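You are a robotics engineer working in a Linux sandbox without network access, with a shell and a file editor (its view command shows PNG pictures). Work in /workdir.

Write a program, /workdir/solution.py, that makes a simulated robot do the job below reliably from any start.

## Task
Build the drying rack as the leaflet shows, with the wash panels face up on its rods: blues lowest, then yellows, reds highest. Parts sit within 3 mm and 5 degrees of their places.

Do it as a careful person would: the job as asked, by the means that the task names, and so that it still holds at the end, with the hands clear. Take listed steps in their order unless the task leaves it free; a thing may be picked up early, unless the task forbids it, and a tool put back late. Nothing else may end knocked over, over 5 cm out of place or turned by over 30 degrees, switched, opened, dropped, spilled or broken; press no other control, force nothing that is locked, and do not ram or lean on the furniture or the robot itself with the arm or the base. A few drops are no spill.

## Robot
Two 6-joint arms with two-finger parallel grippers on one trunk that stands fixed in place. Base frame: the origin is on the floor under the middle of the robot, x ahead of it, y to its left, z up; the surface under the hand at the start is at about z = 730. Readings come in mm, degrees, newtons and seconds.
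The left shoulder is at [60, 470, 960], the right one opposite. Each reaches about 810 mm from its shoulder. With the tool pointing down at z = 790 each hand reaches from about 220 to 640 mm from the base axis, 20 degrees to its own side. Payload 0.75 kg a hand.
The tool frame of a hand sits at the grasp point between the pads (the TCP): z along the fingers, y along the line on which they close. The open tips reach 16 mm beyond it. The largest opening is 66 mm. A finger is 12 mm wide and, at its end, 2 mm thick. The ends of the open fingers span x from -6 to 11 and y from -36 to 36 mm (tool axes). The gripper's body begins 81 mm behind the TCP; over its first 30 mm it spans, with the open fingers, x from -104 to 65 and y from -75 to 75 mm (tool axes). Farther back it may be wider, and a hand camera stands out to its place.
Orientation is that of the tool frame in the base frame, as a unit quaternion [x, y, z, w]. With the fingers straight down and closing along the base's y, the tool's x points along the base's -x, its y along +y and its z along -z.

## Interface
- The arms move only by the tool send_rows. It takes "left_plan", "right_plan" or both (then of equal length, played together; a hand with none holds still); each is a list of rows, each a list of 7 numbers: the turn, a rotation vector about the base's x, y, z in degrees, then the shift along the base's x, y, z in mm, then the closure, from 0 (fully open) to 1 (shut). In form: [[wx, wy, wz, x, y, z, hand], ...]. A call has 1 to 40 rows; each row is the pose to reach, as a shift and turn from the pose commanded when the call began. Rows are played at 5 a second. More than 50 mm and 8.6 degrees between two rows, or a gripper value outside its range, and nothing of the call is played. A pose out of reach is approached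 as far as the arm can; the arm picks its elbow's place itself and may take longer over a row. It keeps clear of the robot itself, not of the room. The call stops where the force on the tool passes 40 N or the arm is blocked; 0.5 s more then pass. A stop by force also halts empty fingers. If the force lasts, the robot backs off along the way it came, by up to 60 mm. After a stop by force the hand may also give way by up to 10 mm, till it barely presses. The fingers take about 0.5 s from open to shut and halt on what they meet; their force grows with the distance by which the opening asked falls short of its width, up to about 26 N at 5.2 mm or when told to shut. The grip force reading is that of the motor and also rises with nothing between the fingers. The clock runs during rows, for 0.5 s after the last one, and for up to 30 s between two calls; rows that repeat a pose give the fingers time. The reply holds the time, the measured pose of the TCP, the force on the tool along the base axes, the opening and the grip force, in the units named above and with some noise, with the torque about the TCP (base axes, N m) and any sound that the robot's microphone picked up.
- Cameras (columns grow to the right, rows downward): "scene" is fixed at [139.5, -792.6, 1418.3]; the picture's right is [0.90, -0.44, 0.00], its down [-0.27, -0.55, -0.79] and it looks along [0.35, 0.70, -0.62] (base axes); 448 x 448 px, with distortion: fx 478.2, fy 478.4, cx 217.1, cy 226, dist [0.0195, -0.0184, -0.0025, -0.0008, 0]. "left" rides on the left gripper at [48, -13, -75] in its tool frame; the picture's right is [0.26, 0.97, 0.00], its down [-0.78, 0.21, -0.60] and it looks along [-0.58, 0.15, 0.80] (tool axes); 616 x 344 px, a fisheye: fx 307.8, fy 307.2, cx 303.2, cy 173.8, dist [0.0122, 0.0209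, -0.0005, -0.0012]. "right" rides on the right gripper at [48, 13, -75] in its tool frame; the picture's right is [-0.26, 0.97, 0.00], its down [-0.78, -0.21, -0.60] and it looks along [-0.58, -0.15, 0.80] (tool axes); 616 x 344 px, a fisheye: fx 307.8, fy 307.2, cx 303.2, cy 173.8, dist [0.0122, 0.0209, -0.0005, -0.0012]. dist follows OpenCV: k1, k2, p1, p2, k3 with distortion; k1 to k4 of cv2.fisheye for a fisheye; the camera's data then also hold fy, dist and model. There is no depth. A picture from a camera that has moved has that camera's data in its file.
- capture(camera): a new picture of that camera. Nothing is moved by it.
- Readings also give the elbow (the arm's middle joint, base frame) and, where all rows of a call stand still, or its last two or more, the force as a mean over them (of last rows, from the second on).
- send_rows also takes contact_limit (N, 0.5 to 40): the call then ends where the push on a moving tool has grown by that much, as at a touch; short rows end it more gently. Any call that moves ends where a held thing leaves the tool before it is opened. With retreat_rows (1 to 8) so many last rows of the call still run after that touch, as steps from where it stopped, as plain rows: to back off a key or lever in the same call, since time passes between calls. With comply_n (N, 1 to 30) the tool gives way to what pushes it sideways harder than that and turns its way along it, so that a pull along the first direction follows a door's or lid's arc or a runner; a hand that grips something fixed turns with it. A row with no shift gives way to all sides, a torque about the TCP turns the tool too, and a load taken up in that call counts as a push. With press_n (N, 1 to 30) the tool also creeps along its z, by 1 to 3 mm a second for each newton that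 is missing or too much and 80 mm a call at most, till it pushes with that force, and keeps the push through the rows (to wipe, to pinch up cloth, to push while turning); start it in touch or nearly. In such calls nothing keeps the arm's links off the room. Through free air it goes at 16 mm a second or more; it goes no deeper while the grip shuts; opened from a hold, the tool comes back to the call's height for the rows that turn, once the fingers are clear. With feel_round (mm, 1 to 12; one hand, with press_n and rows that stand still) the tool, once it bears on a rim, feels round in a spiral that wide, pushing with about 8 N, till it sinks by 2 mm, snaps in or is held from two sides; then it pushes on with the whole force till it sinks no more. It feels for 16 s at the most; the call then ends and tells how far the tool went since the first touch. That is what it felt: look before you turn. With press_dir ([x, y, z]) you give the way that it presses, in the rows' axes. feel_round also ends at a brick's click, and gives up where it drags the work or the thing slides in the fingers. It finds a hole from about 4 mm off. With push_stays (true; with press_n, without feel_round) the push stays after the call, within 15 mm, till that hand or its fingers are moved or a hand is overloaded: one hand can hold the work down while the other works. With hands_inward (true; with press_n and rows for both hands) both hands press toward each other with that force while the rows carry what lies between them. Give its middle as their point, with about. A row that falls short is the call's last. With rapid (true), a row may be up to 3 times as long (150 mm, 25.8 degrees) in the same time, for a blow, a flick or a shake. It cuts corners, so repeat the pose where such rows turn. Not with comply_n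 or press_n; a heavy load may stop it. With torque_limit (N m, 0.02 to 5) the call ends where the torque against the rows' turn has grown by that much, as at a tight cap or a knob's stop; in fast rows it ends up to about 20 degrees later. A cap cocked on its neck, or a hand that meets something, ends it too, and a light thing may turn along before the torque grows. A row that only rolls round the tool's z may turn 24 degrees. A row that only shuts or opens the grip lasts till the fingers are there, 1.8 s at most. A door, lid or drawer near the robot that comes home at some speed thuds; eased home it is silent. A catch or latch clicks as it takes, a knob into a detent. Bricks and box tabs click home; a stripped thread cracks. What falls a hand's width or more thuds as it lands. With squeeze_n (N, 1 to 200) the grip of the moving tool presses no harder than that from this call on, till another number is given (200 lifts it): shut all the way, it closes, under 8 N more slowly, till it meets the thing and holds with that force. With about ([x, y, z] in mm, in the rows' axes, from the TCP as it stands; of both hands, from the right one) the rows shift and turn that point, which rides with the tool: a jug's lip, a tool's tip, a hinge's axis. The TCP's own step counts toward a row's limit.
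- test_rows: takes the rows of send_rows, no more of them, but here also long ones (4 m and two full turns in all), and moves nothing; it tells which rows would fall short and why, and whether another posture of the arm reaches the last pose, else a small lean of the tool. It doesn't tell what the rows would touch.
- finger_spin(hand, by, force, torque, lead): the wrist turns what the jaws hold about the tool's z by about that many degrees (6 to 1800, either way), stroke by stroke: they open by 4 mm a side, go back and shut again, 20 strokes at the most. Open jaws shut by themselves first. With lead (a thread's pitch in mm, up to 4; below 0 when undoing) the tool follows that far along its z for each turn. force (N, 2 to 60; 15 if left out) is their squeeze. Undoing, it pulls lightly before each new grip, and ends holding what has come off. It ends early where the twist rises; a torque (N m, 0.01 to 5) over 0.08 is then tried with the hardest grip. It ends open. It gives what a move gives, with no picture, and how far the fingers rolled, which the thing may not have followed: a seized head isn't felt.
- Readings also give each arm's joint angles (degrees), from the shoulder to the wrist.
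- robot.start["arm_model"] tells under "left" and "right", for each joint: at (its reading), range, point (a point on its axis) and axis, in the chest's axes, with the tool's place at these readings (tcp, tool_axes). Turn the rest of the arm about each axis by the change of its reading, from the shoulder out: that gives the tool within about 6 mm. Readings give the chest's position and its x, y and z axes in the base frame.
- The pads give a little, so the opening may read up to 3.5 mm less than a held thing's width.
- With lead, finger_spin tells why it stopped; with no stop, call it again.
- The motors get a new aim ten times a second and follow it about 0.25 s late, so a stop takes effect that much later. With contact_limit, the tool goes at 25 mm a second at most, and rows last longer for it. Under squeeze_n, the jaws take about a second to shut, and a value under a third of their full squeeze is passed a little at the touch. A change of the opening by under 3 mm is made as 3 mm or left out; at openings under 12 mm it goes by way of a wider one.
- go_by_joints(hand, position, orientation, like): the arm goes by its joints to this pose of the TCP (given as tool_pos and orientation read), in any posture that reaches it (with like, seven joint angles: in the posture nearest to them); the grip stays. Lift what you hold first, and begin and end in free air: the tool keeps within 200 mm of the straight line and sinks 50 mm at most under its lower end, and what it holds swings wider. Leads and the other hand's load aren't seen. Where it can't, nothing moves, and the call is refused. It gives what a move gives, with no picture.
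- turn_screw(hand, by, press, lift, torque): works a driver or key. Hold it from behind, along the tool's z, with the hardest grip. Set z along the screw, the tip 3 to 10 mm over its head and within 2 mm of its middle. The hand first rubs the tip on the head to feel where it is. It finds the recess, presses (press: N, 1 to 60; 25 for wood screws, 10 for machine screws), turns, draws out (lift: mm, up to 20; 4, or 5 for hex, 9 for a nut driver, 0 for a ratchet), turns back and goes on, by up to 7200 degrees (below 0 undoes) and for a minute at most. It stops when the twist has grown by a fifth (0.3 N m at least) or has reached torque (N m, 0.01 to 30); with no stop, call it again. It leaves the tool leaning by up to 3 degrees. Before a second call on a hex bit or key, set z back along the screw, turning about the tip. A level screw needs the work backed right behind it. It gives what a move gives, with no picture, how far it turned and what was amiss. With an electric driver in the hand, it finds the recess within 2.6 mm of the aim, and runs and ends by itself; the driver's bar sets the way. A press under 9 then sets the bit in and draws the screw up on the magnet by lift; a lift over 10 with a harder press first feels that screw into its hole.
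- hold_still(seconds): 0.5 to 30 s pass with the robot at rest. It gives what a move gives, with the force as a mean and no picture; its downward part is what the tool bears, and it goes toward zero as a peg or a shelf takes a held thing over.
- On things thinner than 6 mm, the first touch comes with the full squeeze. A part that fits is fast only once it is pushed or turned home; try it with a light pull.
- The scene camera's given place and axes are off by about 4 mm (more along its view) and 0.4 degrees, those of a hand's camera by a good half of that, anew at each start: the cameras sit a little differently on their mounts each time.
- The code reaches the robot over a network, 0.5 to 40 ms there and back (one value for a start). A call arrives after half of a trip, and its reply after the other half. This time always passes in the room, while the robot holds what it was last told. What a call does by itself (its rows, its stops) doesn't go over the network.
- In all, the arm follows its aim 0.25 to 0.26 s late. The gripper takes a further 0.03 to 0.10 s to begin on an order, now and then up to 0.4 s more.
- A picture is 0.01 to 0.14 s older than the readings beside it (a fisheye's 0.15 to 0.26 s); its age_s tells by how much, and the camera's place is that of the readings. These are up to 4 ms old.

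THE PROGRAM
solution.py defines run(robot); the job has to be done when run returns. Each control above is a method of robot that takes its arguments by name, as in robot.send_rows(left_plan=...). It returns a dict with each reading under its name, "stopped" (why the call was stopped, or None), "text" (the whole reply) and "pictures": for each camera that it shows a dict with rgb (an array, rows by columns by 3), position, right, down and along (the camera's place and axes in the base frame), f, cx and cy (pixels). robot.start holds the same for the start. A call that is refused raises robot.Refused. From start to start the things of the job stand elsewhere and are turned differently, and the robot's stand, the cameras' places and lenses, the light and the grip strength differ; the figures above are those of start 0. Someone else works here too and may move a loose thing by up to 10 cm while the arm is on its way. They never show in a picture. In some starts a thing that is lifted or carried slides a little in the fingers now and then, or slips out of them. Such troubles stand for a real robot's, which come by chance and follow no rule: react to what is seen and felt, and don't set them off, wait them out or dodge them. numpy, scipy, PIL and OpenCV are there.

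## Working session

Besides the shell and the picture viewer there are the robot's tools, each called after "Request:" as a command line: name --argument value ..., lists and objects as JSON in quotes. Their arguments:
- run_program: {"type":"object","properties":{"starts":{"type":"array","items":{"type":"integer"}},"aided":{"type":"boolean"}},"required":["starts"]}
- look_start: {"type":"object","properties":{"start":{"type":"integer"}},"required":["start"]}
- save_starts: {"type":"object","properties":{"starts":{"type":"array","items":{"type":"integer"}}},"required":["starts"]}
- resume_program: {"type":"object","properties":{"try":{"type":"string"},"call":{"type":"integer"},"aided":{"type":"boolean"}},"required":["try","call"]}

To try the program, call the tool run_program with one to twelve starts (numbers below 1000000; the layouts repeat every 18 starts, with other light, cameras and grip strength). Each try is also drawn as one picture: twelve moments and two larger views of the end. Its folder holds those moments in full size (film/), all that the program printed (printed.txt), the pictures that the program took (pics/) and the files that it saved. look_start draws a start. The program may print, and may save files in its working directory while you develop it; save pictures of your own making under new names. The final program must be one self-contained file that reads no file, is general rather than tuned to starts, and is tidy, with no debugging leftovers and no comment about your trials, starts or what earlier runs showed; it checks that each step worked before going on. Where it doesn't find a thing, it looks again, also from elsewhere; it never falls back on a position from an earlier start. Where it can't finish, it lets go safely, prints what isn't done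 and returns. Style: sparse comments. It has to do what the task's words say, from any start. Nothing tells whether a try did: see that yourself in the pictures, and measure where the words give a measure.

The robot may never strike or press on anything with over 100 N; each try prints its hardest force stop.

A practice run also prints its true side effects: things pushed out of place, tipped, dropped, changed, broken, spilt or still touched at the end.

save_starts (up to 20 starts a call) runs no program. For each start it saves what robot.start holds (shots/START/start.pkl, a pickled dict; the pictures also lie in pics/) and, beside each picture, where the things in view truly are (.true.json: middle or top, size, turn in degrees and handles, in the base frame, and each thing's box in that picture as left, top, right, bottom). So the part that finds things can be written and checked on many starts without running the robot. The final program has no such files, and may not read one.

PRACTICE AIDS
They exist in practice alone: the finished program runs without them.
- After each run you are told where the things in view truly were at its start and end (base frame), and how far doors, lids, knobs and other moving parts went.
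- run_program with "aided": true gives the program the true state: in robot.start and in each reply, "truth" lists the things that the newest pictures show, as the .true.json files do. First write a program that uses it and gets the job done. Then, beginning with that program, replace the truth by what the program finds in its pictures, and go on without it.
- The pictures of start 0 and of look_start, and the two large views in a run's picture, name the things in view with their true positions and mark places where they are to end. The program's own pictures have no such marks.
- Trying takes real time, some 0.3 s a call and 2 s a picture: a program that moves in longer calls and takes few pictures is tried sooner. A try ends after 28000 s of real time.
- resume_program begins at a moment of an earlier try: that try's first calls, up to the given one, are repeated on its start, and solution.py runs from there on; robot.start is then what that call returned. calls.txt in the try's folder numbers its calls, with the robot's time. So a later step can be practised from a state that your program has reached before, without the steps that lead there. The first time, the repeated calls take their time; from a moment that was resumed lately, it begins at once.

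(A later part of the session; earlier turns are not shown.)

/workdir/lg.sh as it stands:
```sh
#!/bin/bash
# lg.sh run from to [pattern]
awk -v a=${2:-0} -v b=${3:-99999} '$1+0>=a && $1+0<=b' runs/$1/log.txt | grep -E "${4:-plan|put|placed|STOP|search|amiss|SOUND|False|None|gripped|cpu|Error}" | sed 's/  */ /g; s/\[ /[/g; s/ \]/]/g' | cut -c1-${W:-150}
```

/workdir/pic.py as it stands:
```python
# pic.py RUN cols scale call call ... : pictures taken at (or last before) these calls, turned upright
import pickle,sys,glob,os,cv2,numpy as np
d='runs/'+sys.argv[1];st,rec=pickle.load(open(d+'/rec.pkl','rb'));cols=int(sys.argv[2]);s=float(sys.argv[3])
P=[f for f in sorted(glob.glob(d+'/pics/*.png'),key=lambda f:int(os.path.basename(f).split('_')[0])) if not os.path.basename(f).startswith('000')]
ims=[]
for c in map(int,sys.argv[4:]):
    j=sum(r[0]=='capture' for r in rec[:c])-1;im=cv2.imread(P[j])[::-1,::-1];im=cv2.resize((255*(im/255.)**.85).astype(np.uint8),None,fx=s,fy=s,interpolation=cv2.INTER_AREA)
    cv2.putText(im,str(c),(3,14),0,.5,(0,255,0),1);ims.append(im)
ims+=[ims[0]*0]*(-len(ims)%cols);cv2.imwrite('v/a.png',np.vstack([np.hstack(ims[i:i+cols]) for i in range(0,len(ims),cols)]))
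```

Request:
run_program --starts '[74,75,76,77,78,79,81,82,83,84,85,89]'

```text
start 74: the program ran to its end; ended at 1931 s after 783 calls; force stops 0; side effects: none; picture: runs/026_start74/film.png
truly, at the start (base frame, mm): notched side middle [570.0, 208.0, 765.0], turned -105.0 degrees; rack rod middle [350.0, 340.0, 754.0], turned -90.0 degrees; ultramarine wash panel middle [414.0, -230.0, 753.0], turned -90.0 degrees; notched side middle [575.0, 268.0, 765.0], turned -90.0 degrees; rack rod middle [390.0, 340.0, 754.0], turned -90.0 degrees; phthalo blue wash panel middle [566.0, -145.0, 753.0], turned -90.0 degrees; notched side middle [575.0, 316.0, 765.0], turned -90.0 degrees; rack rod middle [430.0, 340.0, 754.0], turned -90.0 degrees; gamboge wash panel middle [414.0, -315.0, 753.0], turned -90.0 degrees; notched side middle [575.0, 364.0, 765.0], turned -90.0 degrees; rack rod middle [470.0, 340.0, 754.0], turned -90.0 degrees; lemon yellow wash panel middle [566.0, -230.0, 753.0], turned -90.0 degrees; notched side middle [608.0, 472.0, 765.0], turned -69.0 degrees; rack rod middle [350.0, 55.0, 754.0], turned -90.0 degrees; scarlet wash panel middle [566.0, -315.0, 753.0], turned -90.0 degrees; notched side middle [431.0, 511.0, 738.0], turned -178.0 degrees
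truly, at the end (base frame, mm): notched side middle [555.0, 145.0, 783.0], turned -90.0 degrees; rack rod middle [527.0, 56.0, 826.0], turned -90.0 degrees; ultramarine wash panel middle [556.0, 91.0, 797.0], turned -90.0 degrees; notched side middle [555.0, -35.0, 783.0], turned 90.0 degrees; rack rod middle [583.0, 56.0, 862.0], turned 90.0 degrees; phthalo blue wash panel middle [556.0, 18.0, 797.0], turned -90.0 degrees; notched side middle [555.0, -35.0, 819.0], turned 90.0 degrees; rack rod middle [527.0, 54.0, 862.0], turned -90.0 degrees; gamboge wash panel middle [556.0, 91.0, 833.0], turned -90.0 degrees; notched side middle [555.0, 145.0, 855.0], turned -90.0 degrees; rack rod middle [583.0, 56.0, 826.0], turned -90.0 degrees; lemon yellow wash panel middle [556.0, 19.0, 833.0], turned -89.0 degrees; notched side middle [555.0, 145.0, 819.0], turned -90.0 degrees; rack rod middle [527.0, 56.0, 790.0], turned -90.0 degrees; scarlet wash panel middle [555.0, 90.0, 869.0], turned -89.0 degrees; notched side middle [556.0, -35.0, 855.0], turned -90.0 degrees

start 75: the program ran to its end; ended at 924 s after 390 calls; force stops 0; side effects: none; picture: runs/026_start75/film.png
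truly, at the start (base frame, mm): notched side middle [625.0, 120.0, 765.0], turned -90.0 degrees; rack rod middle [400.0, 240.0, 754.0], turned -90.0 degrees; ultramarine wash panel middle [464.0, -330.0, 753.0], turned -90.0 degrees; notched side middle [625.0, 168.0, 765.0], turned -90.0 degrees; rack rod middle [440.0, 240.0, 754.0], turned -90.0 degrees; phthalo blue wash panel middle [616.0, -245.0, 753.0], turned -90.0 degrees; notched side middle [625.0, 216.0, 765.0], turned -90.0 degrees; rack rod middle [480.0, 240.0, 754.0], turned -90.0 degrees; gamboge wash panel middle [464.0, -415.0, 753.0], turned -90.0 degrees; notched side middle [625.0, 264.0, 765.0], turned -90.0 degrees; rack rod middle [520.0, 240.0, 754.0], turned -90.0 degrees; lemon yellow wash panel middle [616.0, -330.0, 753.0], turned -90.0 degrees; notched side middle [625.0, 312.0, 765.0], turned -90.0 degrees; rack rod middle [400.0, -45.0, 754.0], turned -90.0 degrees; scarlet wash panel middle [616.0, -415.0, 753.0], turned -90.0 degrees; notched side middle [625.0, 360.0, 765.0], turned -90.0 degrees
truly, at the end (base frame, mm): notched side middle [605.0, 45.0, 783.0], turned -90.0 degrees; rack rod middle [400.0, 240.0, 754.0], turned -90.0 degrees; ultramarine wash panel middle [622.0, -5.0, 783.0], turned -82.0 degrees; notched side middle [605.0, -135.0, 783.0], turned 90.0 degrees; rack rod middle [440.0, 240.0, 754.0], turned -90.0 degrees; phthalo blue wash panel middle [616.0, -245.0, 753.0], turned -90.0 degrees; notched side middle [625.0, 216.0, 765.0], turned -90.0 degrees; rack rod middle [480.0, 240.0, 754.0], turned -90.0 degrees; gamboge wash panel middle [464.0, -415.0, 753.0], turned -90.0 degrees; notched side middle [625.0, 264.0, 765.0], turned -90.0 degrees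; rack rod middle [520.0, 240.0, 754.0], turned -90.0 degrees; lemon yellow wash panel middle [616.0, -330.0, 753.0], turned -90.0 degrees; notched side middle [625.0, 312.0, 765.0], turned -90.0 degrees; rack rod middle [576.0, -45.0, 790.0], turned -90.0 degrees; scarlet wash panel middle [616.0, -415.0, 753.0], turned -90.0 degrees; notched side middle [625.0, 360.0, 765.0], turned -90.0 degrees
Stopped: a panel was lost. Not in place: the far rod, 48 mm up; the left ultramarine panel, 52 mm up; the right phthalo panel, 52 mm up; the left side, 54 mm up; the right side, 54 mm up; the far rod, 84 mm up; the near rod, 84 mm up; the left gamboge panel, 88 mm up; the right lemon panel, 88 mm up; the left side, 90 mm up; the right side, 90 mm up; the far rod, 120 mm up; the near rod, 120 mm up; the left scarlet panel, 124 mm up; the right rose panel, 124 mm up; the left cap, 126 mm up; the right cap, 126 mm up

start 76: the program ran to its end; ended at 2346 s after 943 calls; force stops 0; side effects: none; picture: runs/026_start76/film.png
truly, at the start (base frame, mm): notched side middle [625.0, 120.0, 765.0], turned -90.0 degrees; rack rod middle [400.0, 240.0, 754.0], turned -90.0 degrees; ultramarine wash panel middle [464.0, -330.0, 753.0], turned -90.0 degrees; notched side middle [625.0, 168.0, 765.0], turned -90.0 degrees; rack rod middle [440.0, 240.0, 754.0], turned -90.0 degrees; phthalo blue wash panel middle [616.0, -245.0, 753.0], turned -90.0 degrees; notched side middle [625.0, 216.0, 765.0], turned -90.0 degrees; rack rod middle [480.0, 240.0, 754.0], turned -90.0 degrees; gamboge wash panel middle [464.0, -415.0, 753.0], turned -90.0 degrees; notched side middle [625.0, 264.0, 765.0], turned -90.0 degrees; rack rod middle [520.0, 240.0,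 754.0], turned -90.0 degrees; lemon yellow wash panel middle [616.0, -330.0, 753.0], turned -90.0 degrees; notched side middle [625.0, 312.0, 765.0], turned -90.0 degrees; rack rod middle [400.0, -45.0, 754.0], turned -90.0 degrees; scarlet wash panel middle [616.0, -415.0, 753.0], turned -90.0 degrees; notched side middle [625.0, 360.0, 765.0], turned -90.0 degrees
truly, at the end (base frame, mm): notched side middle [605.0, 45.0, 783.0], turned -90.0 degrees; rack rod middle [576.0, -44.0, 862.0], turned 90.0 degrees; ultramarine wash panel middle [603.0, -10.0, 797.0], turned -91.0 degrees; notched side middle [605.0, -135.0, 783.0], turned 90.0 degrees; rack rod middle [632.0, -45.0, 862.0], turned -90.0 degrees; phthalo blue wash panel middle [605.0, -81.0, 797.0], turned -89.0 degrees; notched side middle [604.0, 45.0, 819.0], turned -90.0 degrees; rack rod middle [576.0, -43.0, 826.0], turned -90.0 degrees; gamboge wash panel middle [603.0, -9.0, 833.0], turned -90.0 degrees; notched side middle [604.0, -135.0, 855.0], turned 90.0 degrees; rack rod middle [632.0, -45.0, 826.0], turned -90.0 degrees; lemon yellow wash panel middle [603.0, -81.0, 833.0], turned -90.0 degrees; notched side middle [604.0, 45.0, 855.0], turned -90.0 degrees; rack rod middle [576.0, -45.0, 790.0], turned -90.0 degrees; scarlet wash panel middle [603.0, -9.0, 869.0], turned -90.0 degrees; notched side middle [604.0, -135.0, 819.0], turned 90.0 degrees

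start 77: the program ran to its end; ended at 1916 s after 808 calls; force stops 0; side effects: none; picture: runs/026_start77/film.png
truly, at the start (base frame, mm): notched side middle [525.0, 120.0, 765.0], turned -90.0 degrees; rack rod middle [299.0, 240.0, 754.0], turned -90.0 degrees; ultramarine wash panel middle [364.0, -330.0, 753.0], turned -90.0 degrees; notched side middle [525.0, 168.0, 765.0], turned -90.0 degrees; rack rod middle [339.0, 240.0, 754.0], turned -90.0 degrees; phthalo blue wash panel middle [516.0, -245.0, 753.0], turned -90.0 degrees; notched side middle [525.0, 216.0, 765.0], turned -90.0 degrees; rack rod middle [379.0, 240.0, 754.0], turned -90.0 degrees; gamboge wash panel middle [364.0, -415.0, 753.0], turned -90.0 degrees; notched side middle [525.0, 264.0, 765.0], turned -90.0 degrees; rack rod middle [419.0, 240.0, 754.0], turned -90.0 degrees; lemon yellow wash panel middle [516.0, -330.0, 753.0], turned -90.0 degrees; notched side middle [525.0, 312.0, 765.0], turned -90.0 degrees; rack rod middle [300.0, -45.0, 754.0], turned -90.0 degrees; scarlet wash panel middle [516.0, -415.0, 753.0], turned -90.0 degrees; notched side middle [378.0, 384.0, 765.0], turned 99.0 degrees
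truly, at the end (base frame, mm): notched side middle [505.0, 45.0, 783.0], turned -90.0 degrees; rack rod middle [533.0, -45.0, 826.0], turned 90.0 degrees; ultramarine wash panel middle [506.0, -9.0, 797.0], turned -90.0 degrees; notched side middle [505.0, -135.0, 783.0], turned 90.0 degrees; rack rod middle [533.0, -46.0, 862.0], turned 90.0 degrees; phthalo blue wash panel middle [504.0, -81.0, 797.0], turned -90.0 degrees; notched side middle [506.0, -135.0, 819.0], turned 90.0 degrees; rack rod middle [477.0, -45.0, 862.0], turned -90.0 degrees; gamboge wash panel middle [506.0, -10.0, 833.0], turned -90.0 degrees; notched side middle [505.0, 45.0, 855.0], turned -90.0 degrees; rack rod middle [477.0, -46.0, 826.0], turned -90.0 degrees; lemon yellow wash panel middle [505.0, -81.0, 833.0], turned -90.0 degrees; notched side middle [506.0, -135.0, 855.0], turned 90.0 degrees; rack rod middle [478.0, -44.0, 790.0], turned -90.0 degrees; scarlet wash panel middle [505.0, -10.0, 869.0], turned -90.0 degrees; notched side middle [505.0, 45.0, 819.0], turned -90.0 degrees

start 78: the program ran to its end; ended at 2149 s after 885 calls; force stops 0; side effects: none; picture: runs/026_start78/film.png
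truly, at the start (base frame, mm): notched side middle [575.0, 170.0, 765.0], turned -90.0 degrees; rack rod middle [350.0, 290.0, 754.0], turned -90.0 degrees; ultramarine wash panel middle [414.0, -280.0, 753.0], turned -90.0 degrees; notched side middle [575.0, 218.0, 765.0], turned -90.0 degrees; rack rod middle [390.0, 290.0, 754.0], turned -90.0 degrees; phthalo blue wash panel middle [566.0, -195.0, 753.0], turned -90.0 degrees; notched side middle [575.0, 266.0, 765.0], turned -90.0 degrees; rack rod middle [430.0, 290.0, 754.0], turned -90.0 degrees; gamboge wash panel middle [414.0, -365.0, 753.0], turned -90.0 degrees; notched side middle [575.0, 314.0, 765.0], turned -90.0 degrees; rack rod middle [470.0, 290.0, 754.0], turned -90.0 degrees; lemon yellow wash panel middle [566.0, -280.0, 753.0], turned -90.0 degrees; notched side middle [575.0, 362.0, 765.0], turned -90.0 degrees; rack rod middle [350.0, 5.0, 754.0], turned -90.0 degrees; scarlet wash panel middle [566.0, -365.0, 753.0], turned -90.0 degrees; notched side middle [575.0, 410.0, 765.0], turned -90.0 degrees
truly, at the end (base frame, mm): notched side middle [555.0, 95.0, 783.0], turned -90.0 degrees; rack rod middle [583.0, 4.0, 862.0], turned 90.0 degrees; ultramarine wash panel middle [556.0, 40.0, 797.0], turned -90.0 degrees; notched side middle [555.0, -85.0, 783.0], turned 90.0 degrees; rack rod middle [527.0, 4.0, 862.0], turned -90.0 degrees; phthalo blue wash panel middle [555.0, -32.0, 797.0], turned -91.0 degrees; notched side middle [556.0, 95.0, 819.0], turned -90.0 degrees; rack rod middle [527.0, 5.0, 826.0], turned -90.0 degrees; gamboge wash panel middle [556.0, 41.0, 833.0], turned -90.0 degrees; notched side middle [556.0, 95.0, 855.0], turned -90.0 degrees; rack rod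 middle [584.0, 4.0, 826.0], turned -90.0 degrees; lemon yellow wash panel middle [554.0, -32.0, 833.0], turned -91.0 degrees; notched side middle [554.0, -85.0, 855.0], turned 90.0 degrees; rack rod middle [527.0, 4.0, 790.0], turned -90.0 degrees; scarlet wash panel middle [556.0, 40.0, 869.0], turned -90.0 degrees; notched side middle [555.0, -85.0, 819.0], turned 90.0 degrees

start 79: the program ran to its end; ended at 1383 s after 598 calls; force stops 0; side effects: none; picture: runs/026_start79/film.png
truly, at the start (base frame, mm): notched side middle [475.0, 220.0, 765.0], turned -90.0 degrees; rack rod middle [249.0, 340.0, 754.0], turned -90.0 degrees; ultramarine wash panel middle [314.0, -230.0, 753.0], turned -90.0 degrees; notched side middle [475.0, 268.0, 765.0], turned -90.0 degrees; rack rod middle [289.0, 340.0, 754.0], turned -90.0 degrees; phthalo blue wash panel middle [466.0, -145.0, 753.0], turned -90.0 degrees; notched side middle [475.0, 316.0, 765.0], turned -90.0 degrees; rack rod middle [329.0, 340.0, 754.0], turned -90.0 degrees; gamboge wash panel middle [314.0, -315.0, 753.0], turned -90.0 degrees; notched side middle [530.0, 368.0, 765.0], turned -97.0 degrees; rack rod middle [369.0, 340.0, 754.0], turned -90.0 degrees; lemon yellow wash panel middle [466.0, -230.0, 753.0], turned -90.0 degrees; notched side middle [475.0, 412.0, 765.0], turned -90.0 degrees; rack rod middle [250.0, 55.0, 754.0], turned -90.0 degrees; scarlet wash panel middle [466.0, -315.0, 753.0], turned -90.0 degrees; notched side middle [475.0, 460.0, 765.0], turned -90.0 degrees
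truly, at the end (base frame, mm): notched side middle [455.0, 145.0, 783.0], turned -90.0 degrees; rack rod middle [426.0, 54.0, 862.0], turned -90.0 degrees; ultramarine wash panel middle [455.0, 91.0, 797.0], turned -90.0 degrees; notched side middle [455.0, -34.0, 783.0], turned 90.0 degrees; rack rod middle [427.0, 55.0, 826.0], turned -90.0 degrees; phthalo blue wash panel middle [455.0, 20.0, 797.0], turned -90.0 degrees; notched side middle [455.0, 145.0, 819.0], turned -90.0 degrees; rack rod middle [427.0, 55.0, 790.0], turned -90.0 degrees; gamboge wash panel middle [456.0, 90.0, 833.0], turned -91.0 degrees; notched side middle [454.0, 145.0, 855.0], turned -90.0 degrees; rack rod middle [482.0, 56.0, 826.0], turned -90.0 degrees; lemon yellow wash panel middle [454.0, 19.0, 833.0], turned -90.0 degrees; notched side middle [455.0, -34.0, 855.0], turned 90.0 degrees; rack rod middle [482.0, 54.0, 862.0], turned -90.0 degrees; scarlet wash panel middle [454.0, 91.0, 869.0], turned -90.0 degrees; notched side middle [454.0, -34.0, 819.0], turned 90.0 degrees

start 81: the program ran to its end; ended at 1776 s after 749 calls; force stops 0; side effects: none; picture: runs/026_start81/film.png
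truly, at the start (base frame, mm): notched side middle [475.0, 120.0, 765.0], turned -90.0 degrees; rack rod middle [250.0, 240.0, 754.0], turned -90.0 degrees; ultramarine wash panel middle [314.0, -330.0, 753.0], turned -90.0 degrees; notched side middle [475.0, 168.0, 765.0], turned -90.0 degrees; rack rod middle [290.0, 240.0, 754.0], turned -90.0 degrees; phthalo blue wash panel middle [466.0, -245.0, 753.0], turned -90.0 degrees; notched side middle [475.0, 216.0, 765.0], turned -90.0 degrees; rack rod middle [330.0, 240.0, 754.0], turned -90.0 degrees; gamboge wash panel middle [314.0, -415.0, 753.0], turned -90.0 degrees; notched side middle [475.0, 264.0, 765.0], turned -90.0 degrees; rack rod middle [370.0, 240.0, 754.0], turned -90.0 degrees; lemon yellow wash panel middle [466.0, -330.0, 753.0], turned -90.0 degrees; notched side middle [475.0, 312.0, 765.0], turned -90.0 degrees; rack rod middle [250.0, -45.0, 754.0], turned -90.0 degrees; scarlet wash panel middle [466.0, -415.0, 753.0], turned -90.0 degrees; notched side middle [468.0, 383.0, 765.0], turned 65.0 degrees
truly, at the end (base frame, mm): notched side middle [456.0, 45.0, 783.0], turned -90.0 degrees; rack rod middle [427.0, -45.0, 862.0], turned -90.0 degrees; ultramarine wash panel middle [455.0, -10.0, 797.0], turned -90.0 degrees; notched side middle [455.0, -135.0, 783.0], turned 90.0 degrees; rack rod middle [482.0, -44.0, 862.0], turned 90.0 degrees; phthalo blue wash panel middle [455.0, -82.0, 797.0], turned -90.0 degrees; notched side middle [455.0, -135.0, 819.0], turned 90.0 degrees; rack rod middle [427.0, -46.0, 826.0], turned -90.0 degrees; gamboge wash panel middle [454.0, -10.0, 833.0], turned -90.0 degrees; notched side middle [455.0, -135.0, 855.0], turned 90.0 degrees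; rack rod middle [483.0, -44.0, 826.0], turned -90.0 degrees; lemon yellow wash panel middle [454.0, -81.0, 833.0], turned -90.0 degrees; notched side middle [455.0, 45.0, 855.0], turned -90.0 degrees; rack rod middle [428.0, -45.0, 790.0], turned -90.0 degrees; scarlet wash panel middle [455.0, -9.0, 869.0], turned -90.0 degrees; notched side middle [456.0, 45.0, 819.0], turned 90.0 degrees

start 82: the program ran to its end; ended at 1934 s after 859 calls; force stops 0; side effects: none; picture: runs/026_start82/film.png
truly, at the start (base frame, mm): notched side middle [475.0, 270.0, 765.0], turned -90.0 degrees; rack rod middle [250.0, 390.0, 754.0], turned -90.0 degrees; ultramarine wash panel middle [314.0, -180.0, 753.0], turned -90.0 degrees; notched side middle [475.0, 318.0, 765.0], turned -90.0 degrees; rack rod middle [290.0, 390.0, 754.0], turned -90.0 degrees; phthalo blue wash panel middle [466.0, -95.0, 753.0], turned -90.0 degrees; notched side middle [475.0, 366.0, 765.0], turned -90.0 degrees; rack rod middle [330.0, 390.0, 754.0], turned -90.0 degrees; gamboge wash panel middle [314.0, -265.0, 753.0], turned -90.0 degrees; notched side middle [475.0, 414.0, 765.0], turned -90.0 degrees; rack rod middle [370.0, 390.0, 754.0], turned -90.0 degrees; lemon yellow wash panel middle [466.0, -180.0, 753.0], turned -90.0 degrees; notched side middle [475.0, 462.0, 765.0], turned -90.0 degrees; rack rod middle [250.0, 105.0, 754.0], turned -90.0 degrees; scarlet wash panel middle [466.0, -265.0, 753.0], turned -90.0 degrees; notched side middle [475.0, 583.0, 738.0], turned -139.0 degrees
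truly, at the end (base frame, mm): notched side middle [454.0, 195.0, 783.0], turned -90.0 degrees; rack rod middle [427.0, 105.0, 862.0], turned -90.0 degrees; ultramarine wash panel middle [454.0, 143.0, 797.0], turned -89.0 degrees; notched side middle [455.0, 15.0, 783.0], turned -90.0 degrees; rack rod middle [426.0, 105.0, 826.0], turned -90.0 degrees; phthalo blue wash panel middle [456.0, 72.0, 797.0], turned -90.0 degrees; notched side middle [454.0, 195.0, 819.0], turned -90.0 degrees; rack rod middle [427.0, 107.0, 790.0], turned -90.0 degrees; gamboge wash panel middle [455.0, 141.0, 833.0], turned -90.0 degrees; notched side middle [455.0, 15.0, 819.0], turned -90.0 degrees; rack rod middle [482.0, 106.0, 826.0], turned -90.0 degrees; lemon yellow wash panel middle [455.0, 69.0, 833.0], turned -91.0 degrees; notched side middle [454.0, 195.0, 855.0], turned -90.0 degrees; rack rod middle [483.0, 106.0, 862.0], turned -90.0 degrees; scarlet wash panel middle [454.0, 141.0, 869.0], turned -90.0 degrees; notched side middle [455.0, 15.0, 855.0], turned -90.0 degrees

start 83: the program ran to its end; ended at 1725 s after 715 calls; force stops 0; side effects: none; picture: runs/026_start83/film.png
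truly, at the start (base frame, mm): notched side middle [525.0, 170.0, 765.0], turned -90.0 degrees; rack rod middle [300.0, 290.0, 754.0], turned -90.0 degrees; ultramarine wash panel middle [364.0, -280.0, 753.0], turned -90.0 degrees; notched side middle [525.0, 218.0, 765.0], turned -90.0 degrees; rack rod middle [340.0, 290.0, 754.0], turned -90.0 degrees; phthalo blue wash panel middle [516.0, -195.0, 753.0], turned -90.0 degrees; notched side middle [525.0, 266.0, 765.0], turned -90.0 degrees; rack rod middle [380.0, 290.0, 754.0], turned -90.0 degrees; gamboge wash panel middle [364.0, -365.0, 753.0], turned -90.0 degrees; notched side middle [525.0, 314.0, 765.0], turned -90.0 degrees; rack rod middle [420.0, 290.0, 754.0], turned -90.0 degrees; lemon yellow wash panel middle [516.0, -280.0, 753.0], turned -90.0 degrees; notched side middle [525.0, 362.0, 765.0], turned -90.0 degrees; rack rod middle [300.0, 5.0, 754.0], turned -90.0 degrees; scarlet wash panel middle [516.0, -365.0, 753.0], turned -90.0 degrees; notched side middle [527.0, 433.0, 765.0], turned -130.0 degrees
truly, at the end (base frame, mm): notched side middle [505.0, 95.0, 783.0], turned -90.0 degrees; rack rod middle [478.0, 6.0, 862.0], turned -90.0 degrees; ultramarine wash panel middle [504.0, 39.0, 797.0], turned -90.0 degrees; notched side middle [506.0, -85.0, 783.0], turned 90.0 degrees; rack rod middle [533.0, 6.0, 862.0], turned -90.0 degrees; phthalo blue wash panel middle [504.0, -31.0, 797.0], turned -90.0 degrees; notched side middle [506.0, -86.0, 819.0], turned 90.0 degrees; rack rod middle [477.0, 4.0, 826.0], turned -90.0 degrees; gamboge wash panel middle [505.0, 40.0, 833.0], turned -90.0 degrees; notched side middle [506.0, -86.0, 855.0], turned 90.0 degrees; rack rod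 middle [533.0, 4.0, 826.0], turned -90.0 degrees; lemon yellow wash panel middle [505.0, -32.0, 833.0], turned -90.0 degrees; notched side middle [506.0, 95.0, 855.0], turned -90.0 degrees; rack rod middle [477.0, 5.0, 790.0], turned -90.0 degrees; scarlet wash panel middle [505.0, 40.0, 869.0], turned -90.0 degrees; notched side middle [505.0, 95.0, 819.0], turned -90.0 degrees

start 84: the program ran to its end; ended at 1813 s after 760 calls; force stops 0; side effects: none; picture: runs/026_start84/film.png
truly, at the start (base frame, mm): notched side middle [575.0, 170.0, 765.0], turned -90.0 degrees; rack rod middle [350.0, 290.0, 754.0], turned -90.0 degrees; ultramarine wash panel middle [414.0, -280.0, 753.0], turned -90.0 degrees; notched side middle [610.0, 215.0, 765.0], turned 78.0 degrees; rack rod middle [390.0, 290.0, 754.0], turned -90.0 degrees; phthalo blue wash panel middle [566.0, -195.0, 753.0], turned -90.0 degrees; notched side middle [575.0, 266.0, 765.0], turned -90.0 degrees; rack rod middle [430.0, 290.0, 754.0], turned -90.0 degrees; gamboge wash panel middle [414.0, -365.0, 753.0], turned -90.0 degrees; notched side middle [425.0, 426.0, 765.0], turned 98.0 degrees; rack rod middle [470.0, 290.0, 754.0], turned -90.0 degrees; lemon yellow wash panel middle [566.0, -280.0, 753.0], turned -90.0 degrees; notched side middle [575.0, 362.0, 765.0], turned -90.0 degrees; rack rod middle [350.0, 5.0, 754.0], turned -90.0 degrees; scarlet wash panel middle [566.0, -365.0, 753.0], turned -90.0 degrees; notched side middle [576.0, 431.0, 765.0], turned 124.0 degrees
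truly, at the end (base frame, mm): notched side middle [556.0, 95.0, 783.0], turned -90.0 degrees; rack rod middle [584.0, 5.0, 826.0], turned 90.0 degrees; ultramarine wash panel middle [556.0, 41.0, 797.0], turned -90.0 degrees; notched side middle [555.0, -85.0, 783.0], turned -90.0 degrees; rack rod middle [583.0, 6.0, 862.0], turned 90.0 degrees; phthalo blue wash panel middle [555.0, -32.0, 797.0], turned -91.0 degrees; notched side middle [556.0, 96.0, 819.0], turned -90.0 degrees; rack rod middle [528.0, 5.0, 862.0], turned -90.0 degrees; gamboge wash panel middle [555.0, 41.0, 833.0], turned -90.0 degrees; notched side middle [556.0, -85.0, 855.0], turned -90.0 degrees; rack rod middle [527.0, 4.0, 826.0], turned -90.0 degrees; lemon yellow wash panel middle [555.0, -30.0, 833.0], turned -90.0 degrees; notched side middle [556.0, -85.0, 819.0], turned 90.0 degrees; rack rod middle [527.0, 5.0, 790.0], turned -90.0 degrees; scarlet wash panel middle [556.0, 41.0, 869.0], turned -91.0 degrees; notched side middle [556.0, 95.0, 855.0], turned 90.0 degrees

start 85: the program ran to its end; ended at 1829 s after 769 calls; force stops 0; side effects: none; picture: runs/026_start85/film.png
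truly, at the start (base frame, mm): notched side middle [525.0, 170.0, 765.0], turned -90.0 degrees; rack rod middle [300.0, 290.0, 754.0], turned -90.0 degrees; ultramarine wash panel middle [364.0, -280.0, 753.0], turned -90.0 degrees; notched side middle [525.0, 218.0, 765.0], turned -90.0 degrees; rack rod middle [340.0, 290.0, 754.0], turned -90.0 degrees; phthalo blue wash panel middle [516.0, -195.0, 753.0], turned -90.0 degrees; notched side middle [525.0, 266.0, 765.0], turned -90.0 degrees; rack rod middle [380.0, 290.0, 754.0], turned -90.0 degrees; gamboge wash panel middle [364.0, -365.0, 753.0], turned -90.0 degrees; notched side middle [505.0, 327.0, 765.0], turned 91.0 degrees; rack rod middle [420.0, 290.0, 754.0], turned -90.0 degrees; lemon yellow wash panel middle [516.0, -280.0, 753.0], turned -90.0 degrees; notched side middle [523.0, 475.0, 738.0], turned 179.0 degrees; rack rod middle [300.0, 5.0, 754.0], turned -90.0 degrees; scarlet wash panel middle [516.0, -365.0, 753.0], turned -90.0 degrees; notched side middle [525.0, 410.0, 765.0], turned -90.0 degrees
truly, at the end (base frame, mm): notched side middle [504.0, 95.0, 783.0], turned -90.0 degrees; rack rod middle [476.0, 5.0, 862.0], turned -90.0 degrees; ultramarine wash panel middle [503.0, 41.0, 797.0], turned -90.0 degrees; notched side middle [505.0, -85.0, 783.0], turned 90.0 degrees; rack rod middle [532.0, 5.0, 862.0], turned -90.0 degrees; phthalo blue wash panel middle [505.0, -31.0, 797.0], turned -90.0 degrees; notched side middle [504.0, 95.0, 819.0], turned -90.0 degrees; rack rod middle [476.0, 5.0, 826.0], turned -90.0 degrees; gamboge wash panel middle [505.0, 40.0, 833.0], turned -90.0 degrees; notched side middle [505.0, 95.0, 855.0], turned 91.0 degrees; rack rod middle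 [532.0, 5.0, 826.0], turned -90.0 degrees; lemon yellow wash panel middle [505.0, -31.0, 833.0], turned -90.0 degrees; notched side middle [505.0, -85.0, 855.0], turned 90.0 degrees; rack rod middle [477.0, 6.0, 790.0], turned -90.0 degrees; scarlet wash panel middle [504.0, 41.0, 869.0], turned -90.0 degrees; notched side middle [505.0, -85.0, 819.0], turned 90.0 degrees

start 89: the program ran to its end; ended at 1590 s after 598 calls; force stops 0; side effects: none; picture: runs/026_start89/film.png
truly, at the start (base frame, mm): notched side middle [525.0, 170.0, 765.0], turned -90.0 degrees; rack rod middle [299.0, 290.0, 754.0], turned -90.0 degrees; ultramarine wash panel middle [364.0, -280.0, 753.0], turned -90.0 degrees; notched side middle [620.0, 297.0, 753.0], turned -4.0 degrees; rack rod middle [339.0, 290.0, 754.0], turned -90.0 degrees; phthalo blue wash panel middle [516.0, -195.0, 753.0], turned -90.0 degrees; notched side middle [525.0, 266.0, 765.0], turned -90.0 degrees; rack rod middle [379.0, 290.0, 754.0], turned -90.0 degrees; gamboge wash panel middle [364.0, -365.0, 753.0], turned -90.0 degrees; notched side middle [525.0, 314.0, 765.0], turned -90.0 degrees; rack rod middle [419.0, 290.0, 754.0], turned -90.0 degrees; lemon yellow wash panel middle [516.0, -280.0, 753.0], turned -90.0 degrees; notched side middle [525.0, 362.0, 765.0], turned -90.0 degrees; rack rod middle [300.0, 5.0, 754.0], turned -90.0 degrees; scarlet wash panel middle [516.0, -365.0, 753.0], turned -90.0 degrees; notched side middle [509.0, 456.0, 761.0], turned -60.0 degrees
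truly, at the end (base frame, mm): notched side middle [505.0, 95.0, 783.0], turned -90.0 degrees; rack rod middle [299.0, 290.0, 754.0], turned -90.0 degrees; notched side middle [505.0, 96.0, 855.0], turned 90.0 degrees; rack rod middle [339.0, 290.0, 754.0], turned -90.0 degrees; notched side middle [505.0, -85.0, 783.0], turned 90.0 degrees; rack rod middle [477.0, 6.0, 826.0], turned -90.0 degrees; gamboge wash panel middle [505.0, 41.0, 833.0], turned -90.0 degrees; notched side middle [505.0, -85.0, 819.0], turned 90.0 degrees; rack rod middle [533.0, 5.0, 826.0], turned -90.0 degrees; lemon yellow wash panel middle [504.0, -31.0, 833.0], turned -90.0 degrees; notched side middle [505.0, 96.0, 819.0], turned -90.0 degrees; rack rod middle [477.0, 5.0, 790.0], turned -90.0 degrees; scarlet wash panel middle [516.0, -365.0, 753.0], turned -90.0 degrees; notched side middle [509.0, 456.0, 761.0], turned -60.0 degrees; rack rod middle [532.0, 5.0, 790.0], turned -90.0 degrees; permanent rose wash panel middle [364.0, -195.0, 753.0], turned -90.0 degrees
Stopped: a side was not found. Not in place: the right side, 90 mm up; the far rod, 120 mm up; the near rod, 120 mm up; the left scarlet panel, 124 mm up; the right rose panel, 124 mm up; the left cap, 126 mm up; the right cap, 126 mm up
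```

```bash
cd /workdir && python sm.py 026 2>&1 | cut -c1-220 | tail -40
```

```text
start74 lS<-0.1,0.1 rS<* amiss@122 rS>-1.8,-0.6 fR<-0.1,-1.5 nR<0.0,0.5 lP>* lP<2.0,-0.0 rP>1.3,-0.7 lS<0.2,0.4 rS<* rS>0.3,0.3 fR<-0.5,-1.8 push-1.8>0.8 nR<-0.1,0.5 lP>* lP<1.6,0.4 rP>1.4,0.1 lS<0.5,0.1 rS<* rS>0.6,-0.2
start75 lS<-0.0,0.1 rS<* rS<* rS>0.5,-0.1 fR>0.0,-1.0 nR>-0.1,0.0 lP>-0.7,-0.6 search@226 search@314 Stopped: a panel was lost. Not in place: the far rod, 48 mm 
start76 lS<0.0,-0.4 rS<* rS<* rS<* rS<* rS<* rS<* rS>1.2,-0.5 fR>-0.1,0.5 nR>-0.0,-0.0 lP>-0.4,-0.6 rP>0.7,0.1 lS<1.4,-0.1 rS<* rS>0.5,-0.8x2 fR<* fR>-0.2,2.0 push2.0>0.0 nR<-0.1,1.2 lP>* lP>-0.6,-0.2 rP>-0.5,-0.1 lS<1.6
start77 lS<0.1,0.2 rS<* rS>-0.2,0.0 fR>-0.4,-2.2 push-2.2>1.8 push1.8>0.0 nR>0.1,1.0 lP>1.2,0.2 rP>-0.3,0.0 DROP@281 search@284 lS<-0.4,0.4 rS<* rS>0.6,-0.1 DROP@372 search@375 fR<-0.1,-1.0 nR<-0.0,-1.0 lP>* search@476 l
start78 lS<0.6,-0.1 rS<* rS>0.1,-0.2 fR<-0.3,-1.8 push-1.8>1.2 nR<0.1,-0.5 lP>* lP<1.7,0.1 rP>0.3,0.5 push2.5>0.8 lS<0.7,0.4 DROP@337 search@340 rS>0.2,-0.6x3 fR<-0.2,-0.7 nR<-0.2,-0.5 lP>* lP<1.2,0.3 rP>-0.5,0.0 lS<0.8,
start79 lS<0.5,0.1 rS<-0.6,-0.4 fR<0.2,-1.3 nR<0.1,0.0 lP>* lP<0.4,-0.6 rP>0.6,1.0 lS<-0.2,0.2 rS<-0.6,0.2 fR<-0.1,0.8 nR<0.1,-0.3 lP>* lP<0.8,-1.1 rP>-0.2,0.2 lS<-0.4,0.5 rS<-0.1,0.3 fR<-0.1,-0.7 nR<-0.2,-1.3 lP>* lP<-0
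start81 lS<0.4,0.1 rS<* rS>-0.2,-0.5 fR>-0.1,1.5 nR>0.1,0.3 lP>-0.2,-0.6 rP>0.1,-0.2 lS<0.2,0.2 rS<* rS>1.6,-0.4 fR<-0.3,-2.2 push-2.2>0.5 nR<0.0,-1.2 lP>* lP>-0.6,-0.5 rP>-0.4,0.2 lS<0.5,0.5 amiss@484 rS<* rS>-0.0,-0.3 
start82 lS<0.2,-0.3 rS<0.2,-0.5 fR<0.2,-1.2 nR<-0.1,-0.3 lP>* lP<0.2,0.1 rP>1.9,-0.1 lS<0.7,-0.3 rS<0.5,-0.5 fR<-0.0,-0.8 nR<0.3,-1.0 lP>* lP<-0.2,-1.0 rP>0.2,-0.2 amiss@440 lS<0.0,0.2x2 X<* lP<-0.2,0.4 push6.0>1.0 push4
start83 lS<0.2,0.1 rS<* rS>0.1,0.3 fR<0.1,-2.7 push-2.7>1.2 nR<-0.0,0.7 lP>0.1,-1.9 rP>-0.6,0.3 lS<-0.2,0.5 rS<* rS>0.9,-0.3 fR<-0.1,-0.5 nR<-0.0,-0.7 lP>* lP>-0.1,-0.6 rP>-0.1,-0.2 lS<0.2,0.8x2 rS<* rS>0.4,-0.7 fR<-0.1,
start84 lS<0.7,0.0 rS<* rS>0.4,-0.6 fR>-0.1,1.0 nR>0.0,-0.7 lP>* lP<1.0,-0.3 push3.0>1.3 rP>0.6,-0.7 lS<1.1,0.5 rS<* rS>0.7,-0.0 fR<-0.1,0.0 nR<-0.3,-0.8 lP>* amiss@426 lP>-3.3,0.4 lP<0.4,-0.6 rP>0.2,0.5 lS<1.1,0.4 rS<* 
start85 lS<0.1,-0.1 rS<* rS>0.4,0.1 fR<0.1,-1.7 push-1.7>0.0 nR<0.0,0.7 lP>0.3,0.2 rP>0.9,-0.0 lS<3.2,0.2 X<* lP<-0.6,-0.5 lS<0.3,-0.0 rS<* rS>-0.0,-0.5 fR<-0.0,-0.2 nR<-0.2,-1.7 push-1.7>-0.0 lP>* lP>0.7,-1.0 rP>0.7,-0.
start89 lS<0.2,0.1 DROP@97 search@100 rS<* rS>0.8,0.1 fR<0.1,-0.0 nR<-0.0,-0.3 lP>0.1,-0.0 rP>1.1,1.0 lS<-0.1,0.5x2 rS<* rS>-0.1,-0.6 amiss@367 fR<-0.0,-0.2 nR<0.1,0.3 lP>* lP>0.2,-0.7 rP>-0.1,0.3 lS<-0.1,0.9 search@512 
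```

```bash
cd /workdir && W=150 ./lg.sh 026_start75 150 400 'plan|to |put|placed|STOP|search|amiss|SOUND|gripped|caged|scan|Error|seen|found|in hand' | tail -70
```

```text
153 gripped 8.7 [-1.1 -0.7 -1.6 -0.3 -0.1 -0.]
155 to True 4.5 [629.4 -42.1 789.6]
157 to True 4.6 [630.7 -42.3 789.6]
161 put [0. -0.1 11.2 -0.2 0.2 0.1]
169 seen rod True [113.8 72.4] [61. 35.] [0. -0.9 0. 0. -0. -0.] [28. -1. 47.5]
169 seen side True [80.2 83.] [114. 104.] [0.1 0.1 -0.1 0.1 -0. -0.3] [0. 90.2 17.4]
169 seen side True [84.2 84.6] [99. 76.] [0.1 0.2 0.1 0.2 0.2 0.2] [0.6 -89.9 17.6]
169 placed [0. -1. 0. 0. 0. -0.]
169 plan the near rod, 48 mm up 8.3 True right from [397.4 -44.1 753.5] grasp [-24.1 0. 10.4 0. -12. 0.] 28
172 seen rod True [129.8 119.4] [83. 11.] [-0. 0.4 0. 0. 0. 0.1] [397.4 -43.7 753.5]
177 gripped 8.3 [-1.2 0.2 -0.9 -0.1 0.2 0.2]
179 to True 2.0 [574.2 -43.4 789.6]
181 to True 2.0 [574.7 -42.8 789.6]
188 put [0.4 0.4 12.7 -0.1 -0.3 0.1]
196 seen rod True [125.3 134.3] [52. 48.] [-0.1 -0.4 -0. 0. -0. -0.] [-28.1 0. 47.5]
196 seen side True [79. 80.6] [79. 65.] [0.6 -0. -0.2 0.1 -0.1 -0.2] [0.7 90.2 17.3]
196 seen side True [82.1 87.8] [82. 80.] [0.2 0. 0. 0. 0.2 -0.2] [0.8 -89.9 17.5]
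196 seen rod True [117.8 131.] [86. 48.] [0. 0.5 0. 0. -0. -0.] [28. -0.5 47.5]
196 placed [-0.1 0. -0. 0. 0. -0.]
196 plan the left ultramarine panel, 52 mm up 24.9 True right from [462.8 -328.4 753.5] grasp [-53.5 0. 10.9 0. -42. 0.] 66.0
199 seen panel True [97.3 74.2] [108. 60.] [0.1 -0. 0. 0. -0.1 -0.] [462.9 -328.5 752.1]
204 gripped 50.8 [0.6 -1. -0.7 -0.1 0.1 -0.2]
206 in hand [86. 60.3] [91. 56.] [0.1 -0.6 0. 0.1 0.1 -1.2]
206 scan 0.2 3.0 [89.2 60.3]
206 to True 5.9 [601.4 -5.4 794.6]
208 in hand [63.8 50.] [92. 56.] [-0.1 -0.4 0.3 0.5 0.2 -1.1]
208 to True 5.9 [602. -7.6 794.6]
215 put [-1.8 -0.6 5.3 0.1 0.1 -0.]
220 seen panel False [18.7 28.8] [137. 64.] [0.8 1.1 -0.1 0. 0. -0.] [0.1 36.6 52.4]
220 seen side True [84.1 87.] [42. 44.] [0.1 0.6 -0.3 0.1 0.1 -0.4] [0.8 90.8 17.2]
220 seen side True [92.6 88.1] [52. 40.] [0.1 -0.3 -0.1 -0.1 -0.1 -0.1] [0.8 -90.2 17.4]
220 seen rod None [27.3 25.4] [31. 21.] [0.1 -0. -0. -0. 0. -0.] [28.1 -0.5 47.5]
220 seen rod None [122.6 110.8] [63. 12.] [0.2 0. -0. 0. -0. 0.] [-27.9 0. 47.5]
223 seen panel False [17.3 13.5] [264. 124.] [6. 3.3 -0.3 0. -0.1 0.3] [5.3 38.7 52.2]
223 seen rod None [75.4 30.2] [86. 28.] [0.2 -0. -0. -0. 0. 0.] [28.2 -0.5 47.5]
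223 seen rod None [115. 114.4] [131. 44.] [0.3 0. -0. 0. -0. -0.] [-27.8 0. 47.5]
226 seen panel False [17. 21.7] [403. 173.] [-3.6 3.7 -0.2 0.1 -0.2 -0.4] [-4.3 39.1 52.3]
226 seen rod None [79.4 27.6] [152. 60.] [-0.1 -0. -0. -0. 0. 0.] [27.9 -0.5 47.5]
226 seen rod None [119.4 113.] [202. 56.] [0.2 0. -0. 0. -0. 0.] [-27.9 0. 47.5]
226 placed [-0.7 -0.6 0. 0. -0. -0.]
226 search panel [601.2 -7. 796.1]
233 found panel [76.9 71.2] 74.1 [619.3 -2.5 784.] [0.3 0.1 0.9] True sure
236 seen panel True [77.4 72.5] [369. 180.] [0. -0. 0. 0.1 -0. 0.] [618.8 -2.7 782.6]
236 seen side True [89.4 91.8] [206. 168.] [-0.7 -0.5 0.6 -0. -0. 0.2] [0.1 90.3 17.8]
236 seen rod False [93.3 33.] [312. 45.] [0. 3. 0. -0. 0. -0.] [28. 2.5 47.5]
236 seen rod True [123.6 83.2] [289. 69.] [-0. -1. 0. 0. -0. 0.] [-28.1 -1. 47.5]
241 seen rod False [89.4 16.2] [372. 94.] [0.1 3.5 0. -0. -0. -0.] [28.2 3. 47.5]
247 seen rod False [89.5 35.2] [446. 129.] [0. -2.3 0. 0. -0. 0.] [28. -2.8 47.5]
256 seen panel True [79.8 69.8] [593. 279.] [0.1 -0.1 -0.2 -0.1 0. -0.2] [619. -2.8 782.4]
314 search panel [631.2 -7. 796.1]
330 seen panel True [79.7 71.6] [647. 287.] [0.1 0. -0.1 0.1 0.1 0.] [619.1 -2.8 782.3]
```

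```bash
cd /workdir && python pic.py 026_start75 2 1.0 206 208 220 223 236 241 && W=150 ./lg.sh 026_start75 204 221 | tail -32
```

```text
204 gripped 50.8 [0.6 -1. -0.7 -0.1 0.1 -0.2]
215 put [-1.8 -0.6 5.3 0.1 0.1 -0.]
220 seen panel False [18.7 28.8] [137. 64.] [0.8 1.1 -0.1 0. 0. -0.] [0.1 36.6 52.4]
220 seen rod None [27.3 25.4] [31. 21.] [0.1 -0. -0. -0. 0. -0.] [28.1 -0.5 47.5]
220 seen rod None [122.6 110.8] [63. 12.] [0.2 0. -0. 0. -0. 0.] [-27.9 0. 47.5]
```

View /workdir/v/a.png

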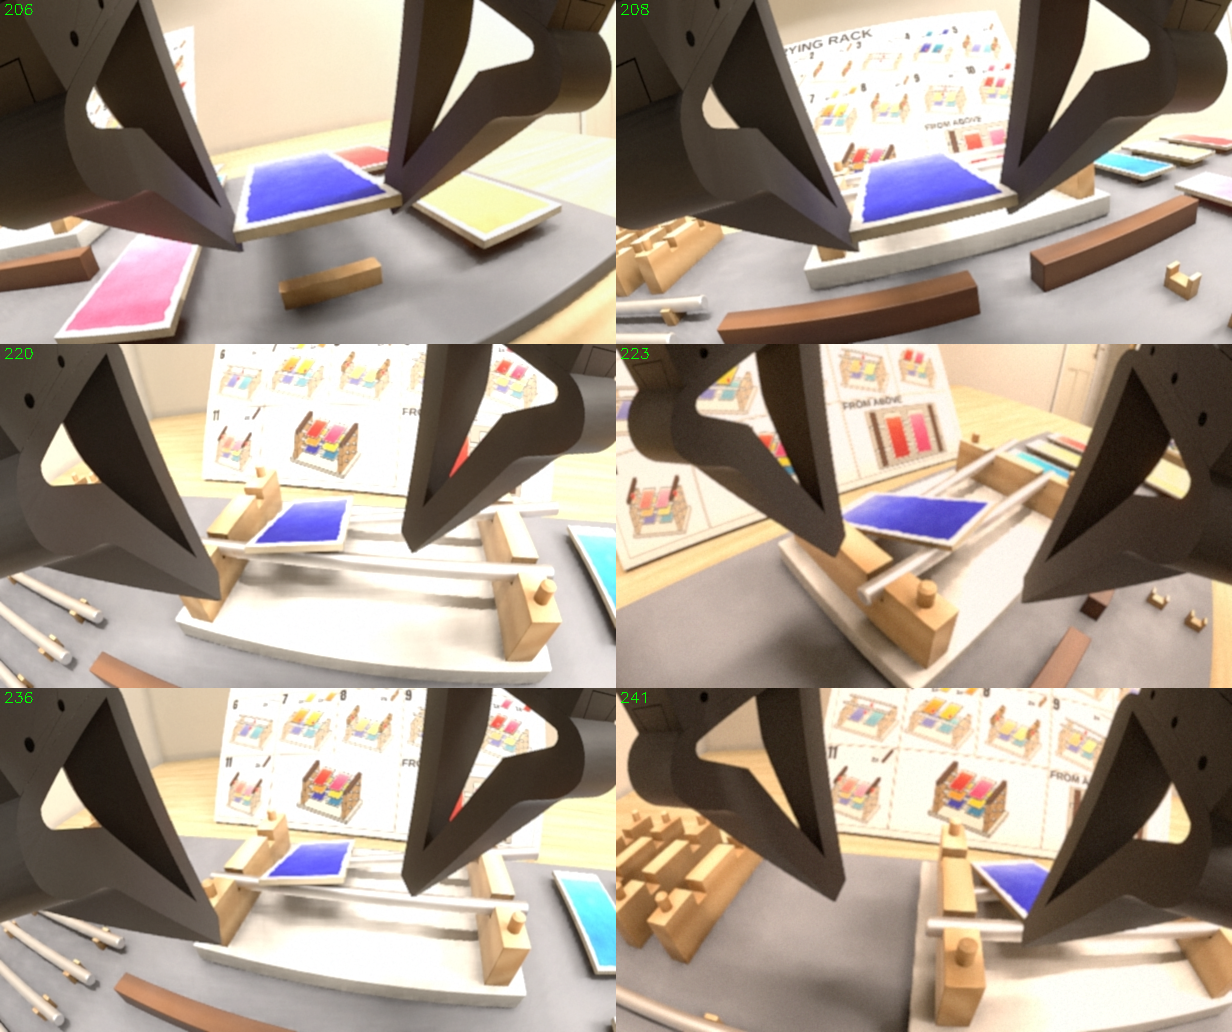

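```bash
cd /workdir && awk '$1>=204 && $1<=221' runs/026_start75/log.txt | cut -c1-170 | grep -v seen; sed -n '204,222p' runs/026_start75/calls.txt | cut -c1-200
```

```text
204   gripped 50.8 [ 0.6 -1.  -0.7 -0.1  0.1 -0.2]
206   look 54 right [-0.1  0.5  0.3 -0.   0.   0.1] [-2.9 -0.4 -0.3] m73/27 p61/85 p53/146 p73/106 p73/119 c68/77
206   in hand [86.  60.3] [91. 56.] [ 0.1 -0.6  0.   0.1  0.1 -1.2]
206   scan 0.2 3.0 [89.2 60.3]
206   to True 5.9 [601.4  -5.4 794.6]
208   look 55 right [-0.6  0.  -0.1 -0.   0.2 -0.1] [ 0.6 -2.2  0.1] b58/102 p65/103 p58/148 p54/71 s88/93 s89/54 c69/120 c84/91 r104/68 r113/27 r123/21
208   in hand [63.8 50. ] [92. 56.] [-0.1 -0.4  0.3  0.5  0.2 -1.1]
208   to True 5.9 [602.   -7.6 794.6]
210   settle [ 0.1 -3.3 -3.9 -0.6  0.1 -0. ]
211   settle [-1.6  0.3 -2.   0.2  0.4  0.1]
212   settle [ 0.8 -2.6 -1.2 -0.5  0.3 -0.4]
213   settle [ 0.1  0.8  0.5  0.1 -0.2  0.4]
214   settle [ 2.5 -2.  -0.  -0.4  0.   0.2]
215   settle [ 0.7  0.5 -0.8 -0.1 -0.1  0. ]
215   put [-1.8 -0.6  5.3  0.1  0.1 -0. ]
220   look 56 right [-0.2 -0.6 -0.4 -0.1  0.1 -0. ] [0.8 0.6 0.4] b63/99 p91/93 p12/201 s75/88 s82/103 c91/30 r106/64 r21/52 r115/90 r122/75
204 470.6 s send_rows
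205 472.1 s send_rows
206 472.2 s capture
207 477.3 s send_rows
208 477.4 s capture
209 480.6 s send_rows
210 483.1 s send_rows
211 485.9 s send_rows
212 488.6 s send_rows
213 491.4 s send_rows
214 494.1 s send_rows
215 496.8 s send_rows
216 498.2 s send_rows
217 499.7 s send_rows
218 501.7 s send_rows
219 504.5 s send_rows
220 504.5 s capture
221 510.5 s send_rows
222 516.0 s send_rows
```

```bash
cd /workdir && grep -n capture runs/026_start75/calls.txt | awk -F'[: ]' '$2>=220 && $2<=262 {printf "%s ", $2}'; python pic.py 026_start75 2 1.3 226 229 231 233 244 247
```

```text
220 223 226 228 231 233 236 238 241 244 247 250 253 256 259 261 
```

```bash
cd /workdir && python pic.py 026_start75 2 1.3 226 228 231 233 244 247 && ls -la v/a.png
```

```text
-rw-r--r-- 1 agent agent 2842943 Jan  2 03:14 v/a.png
```

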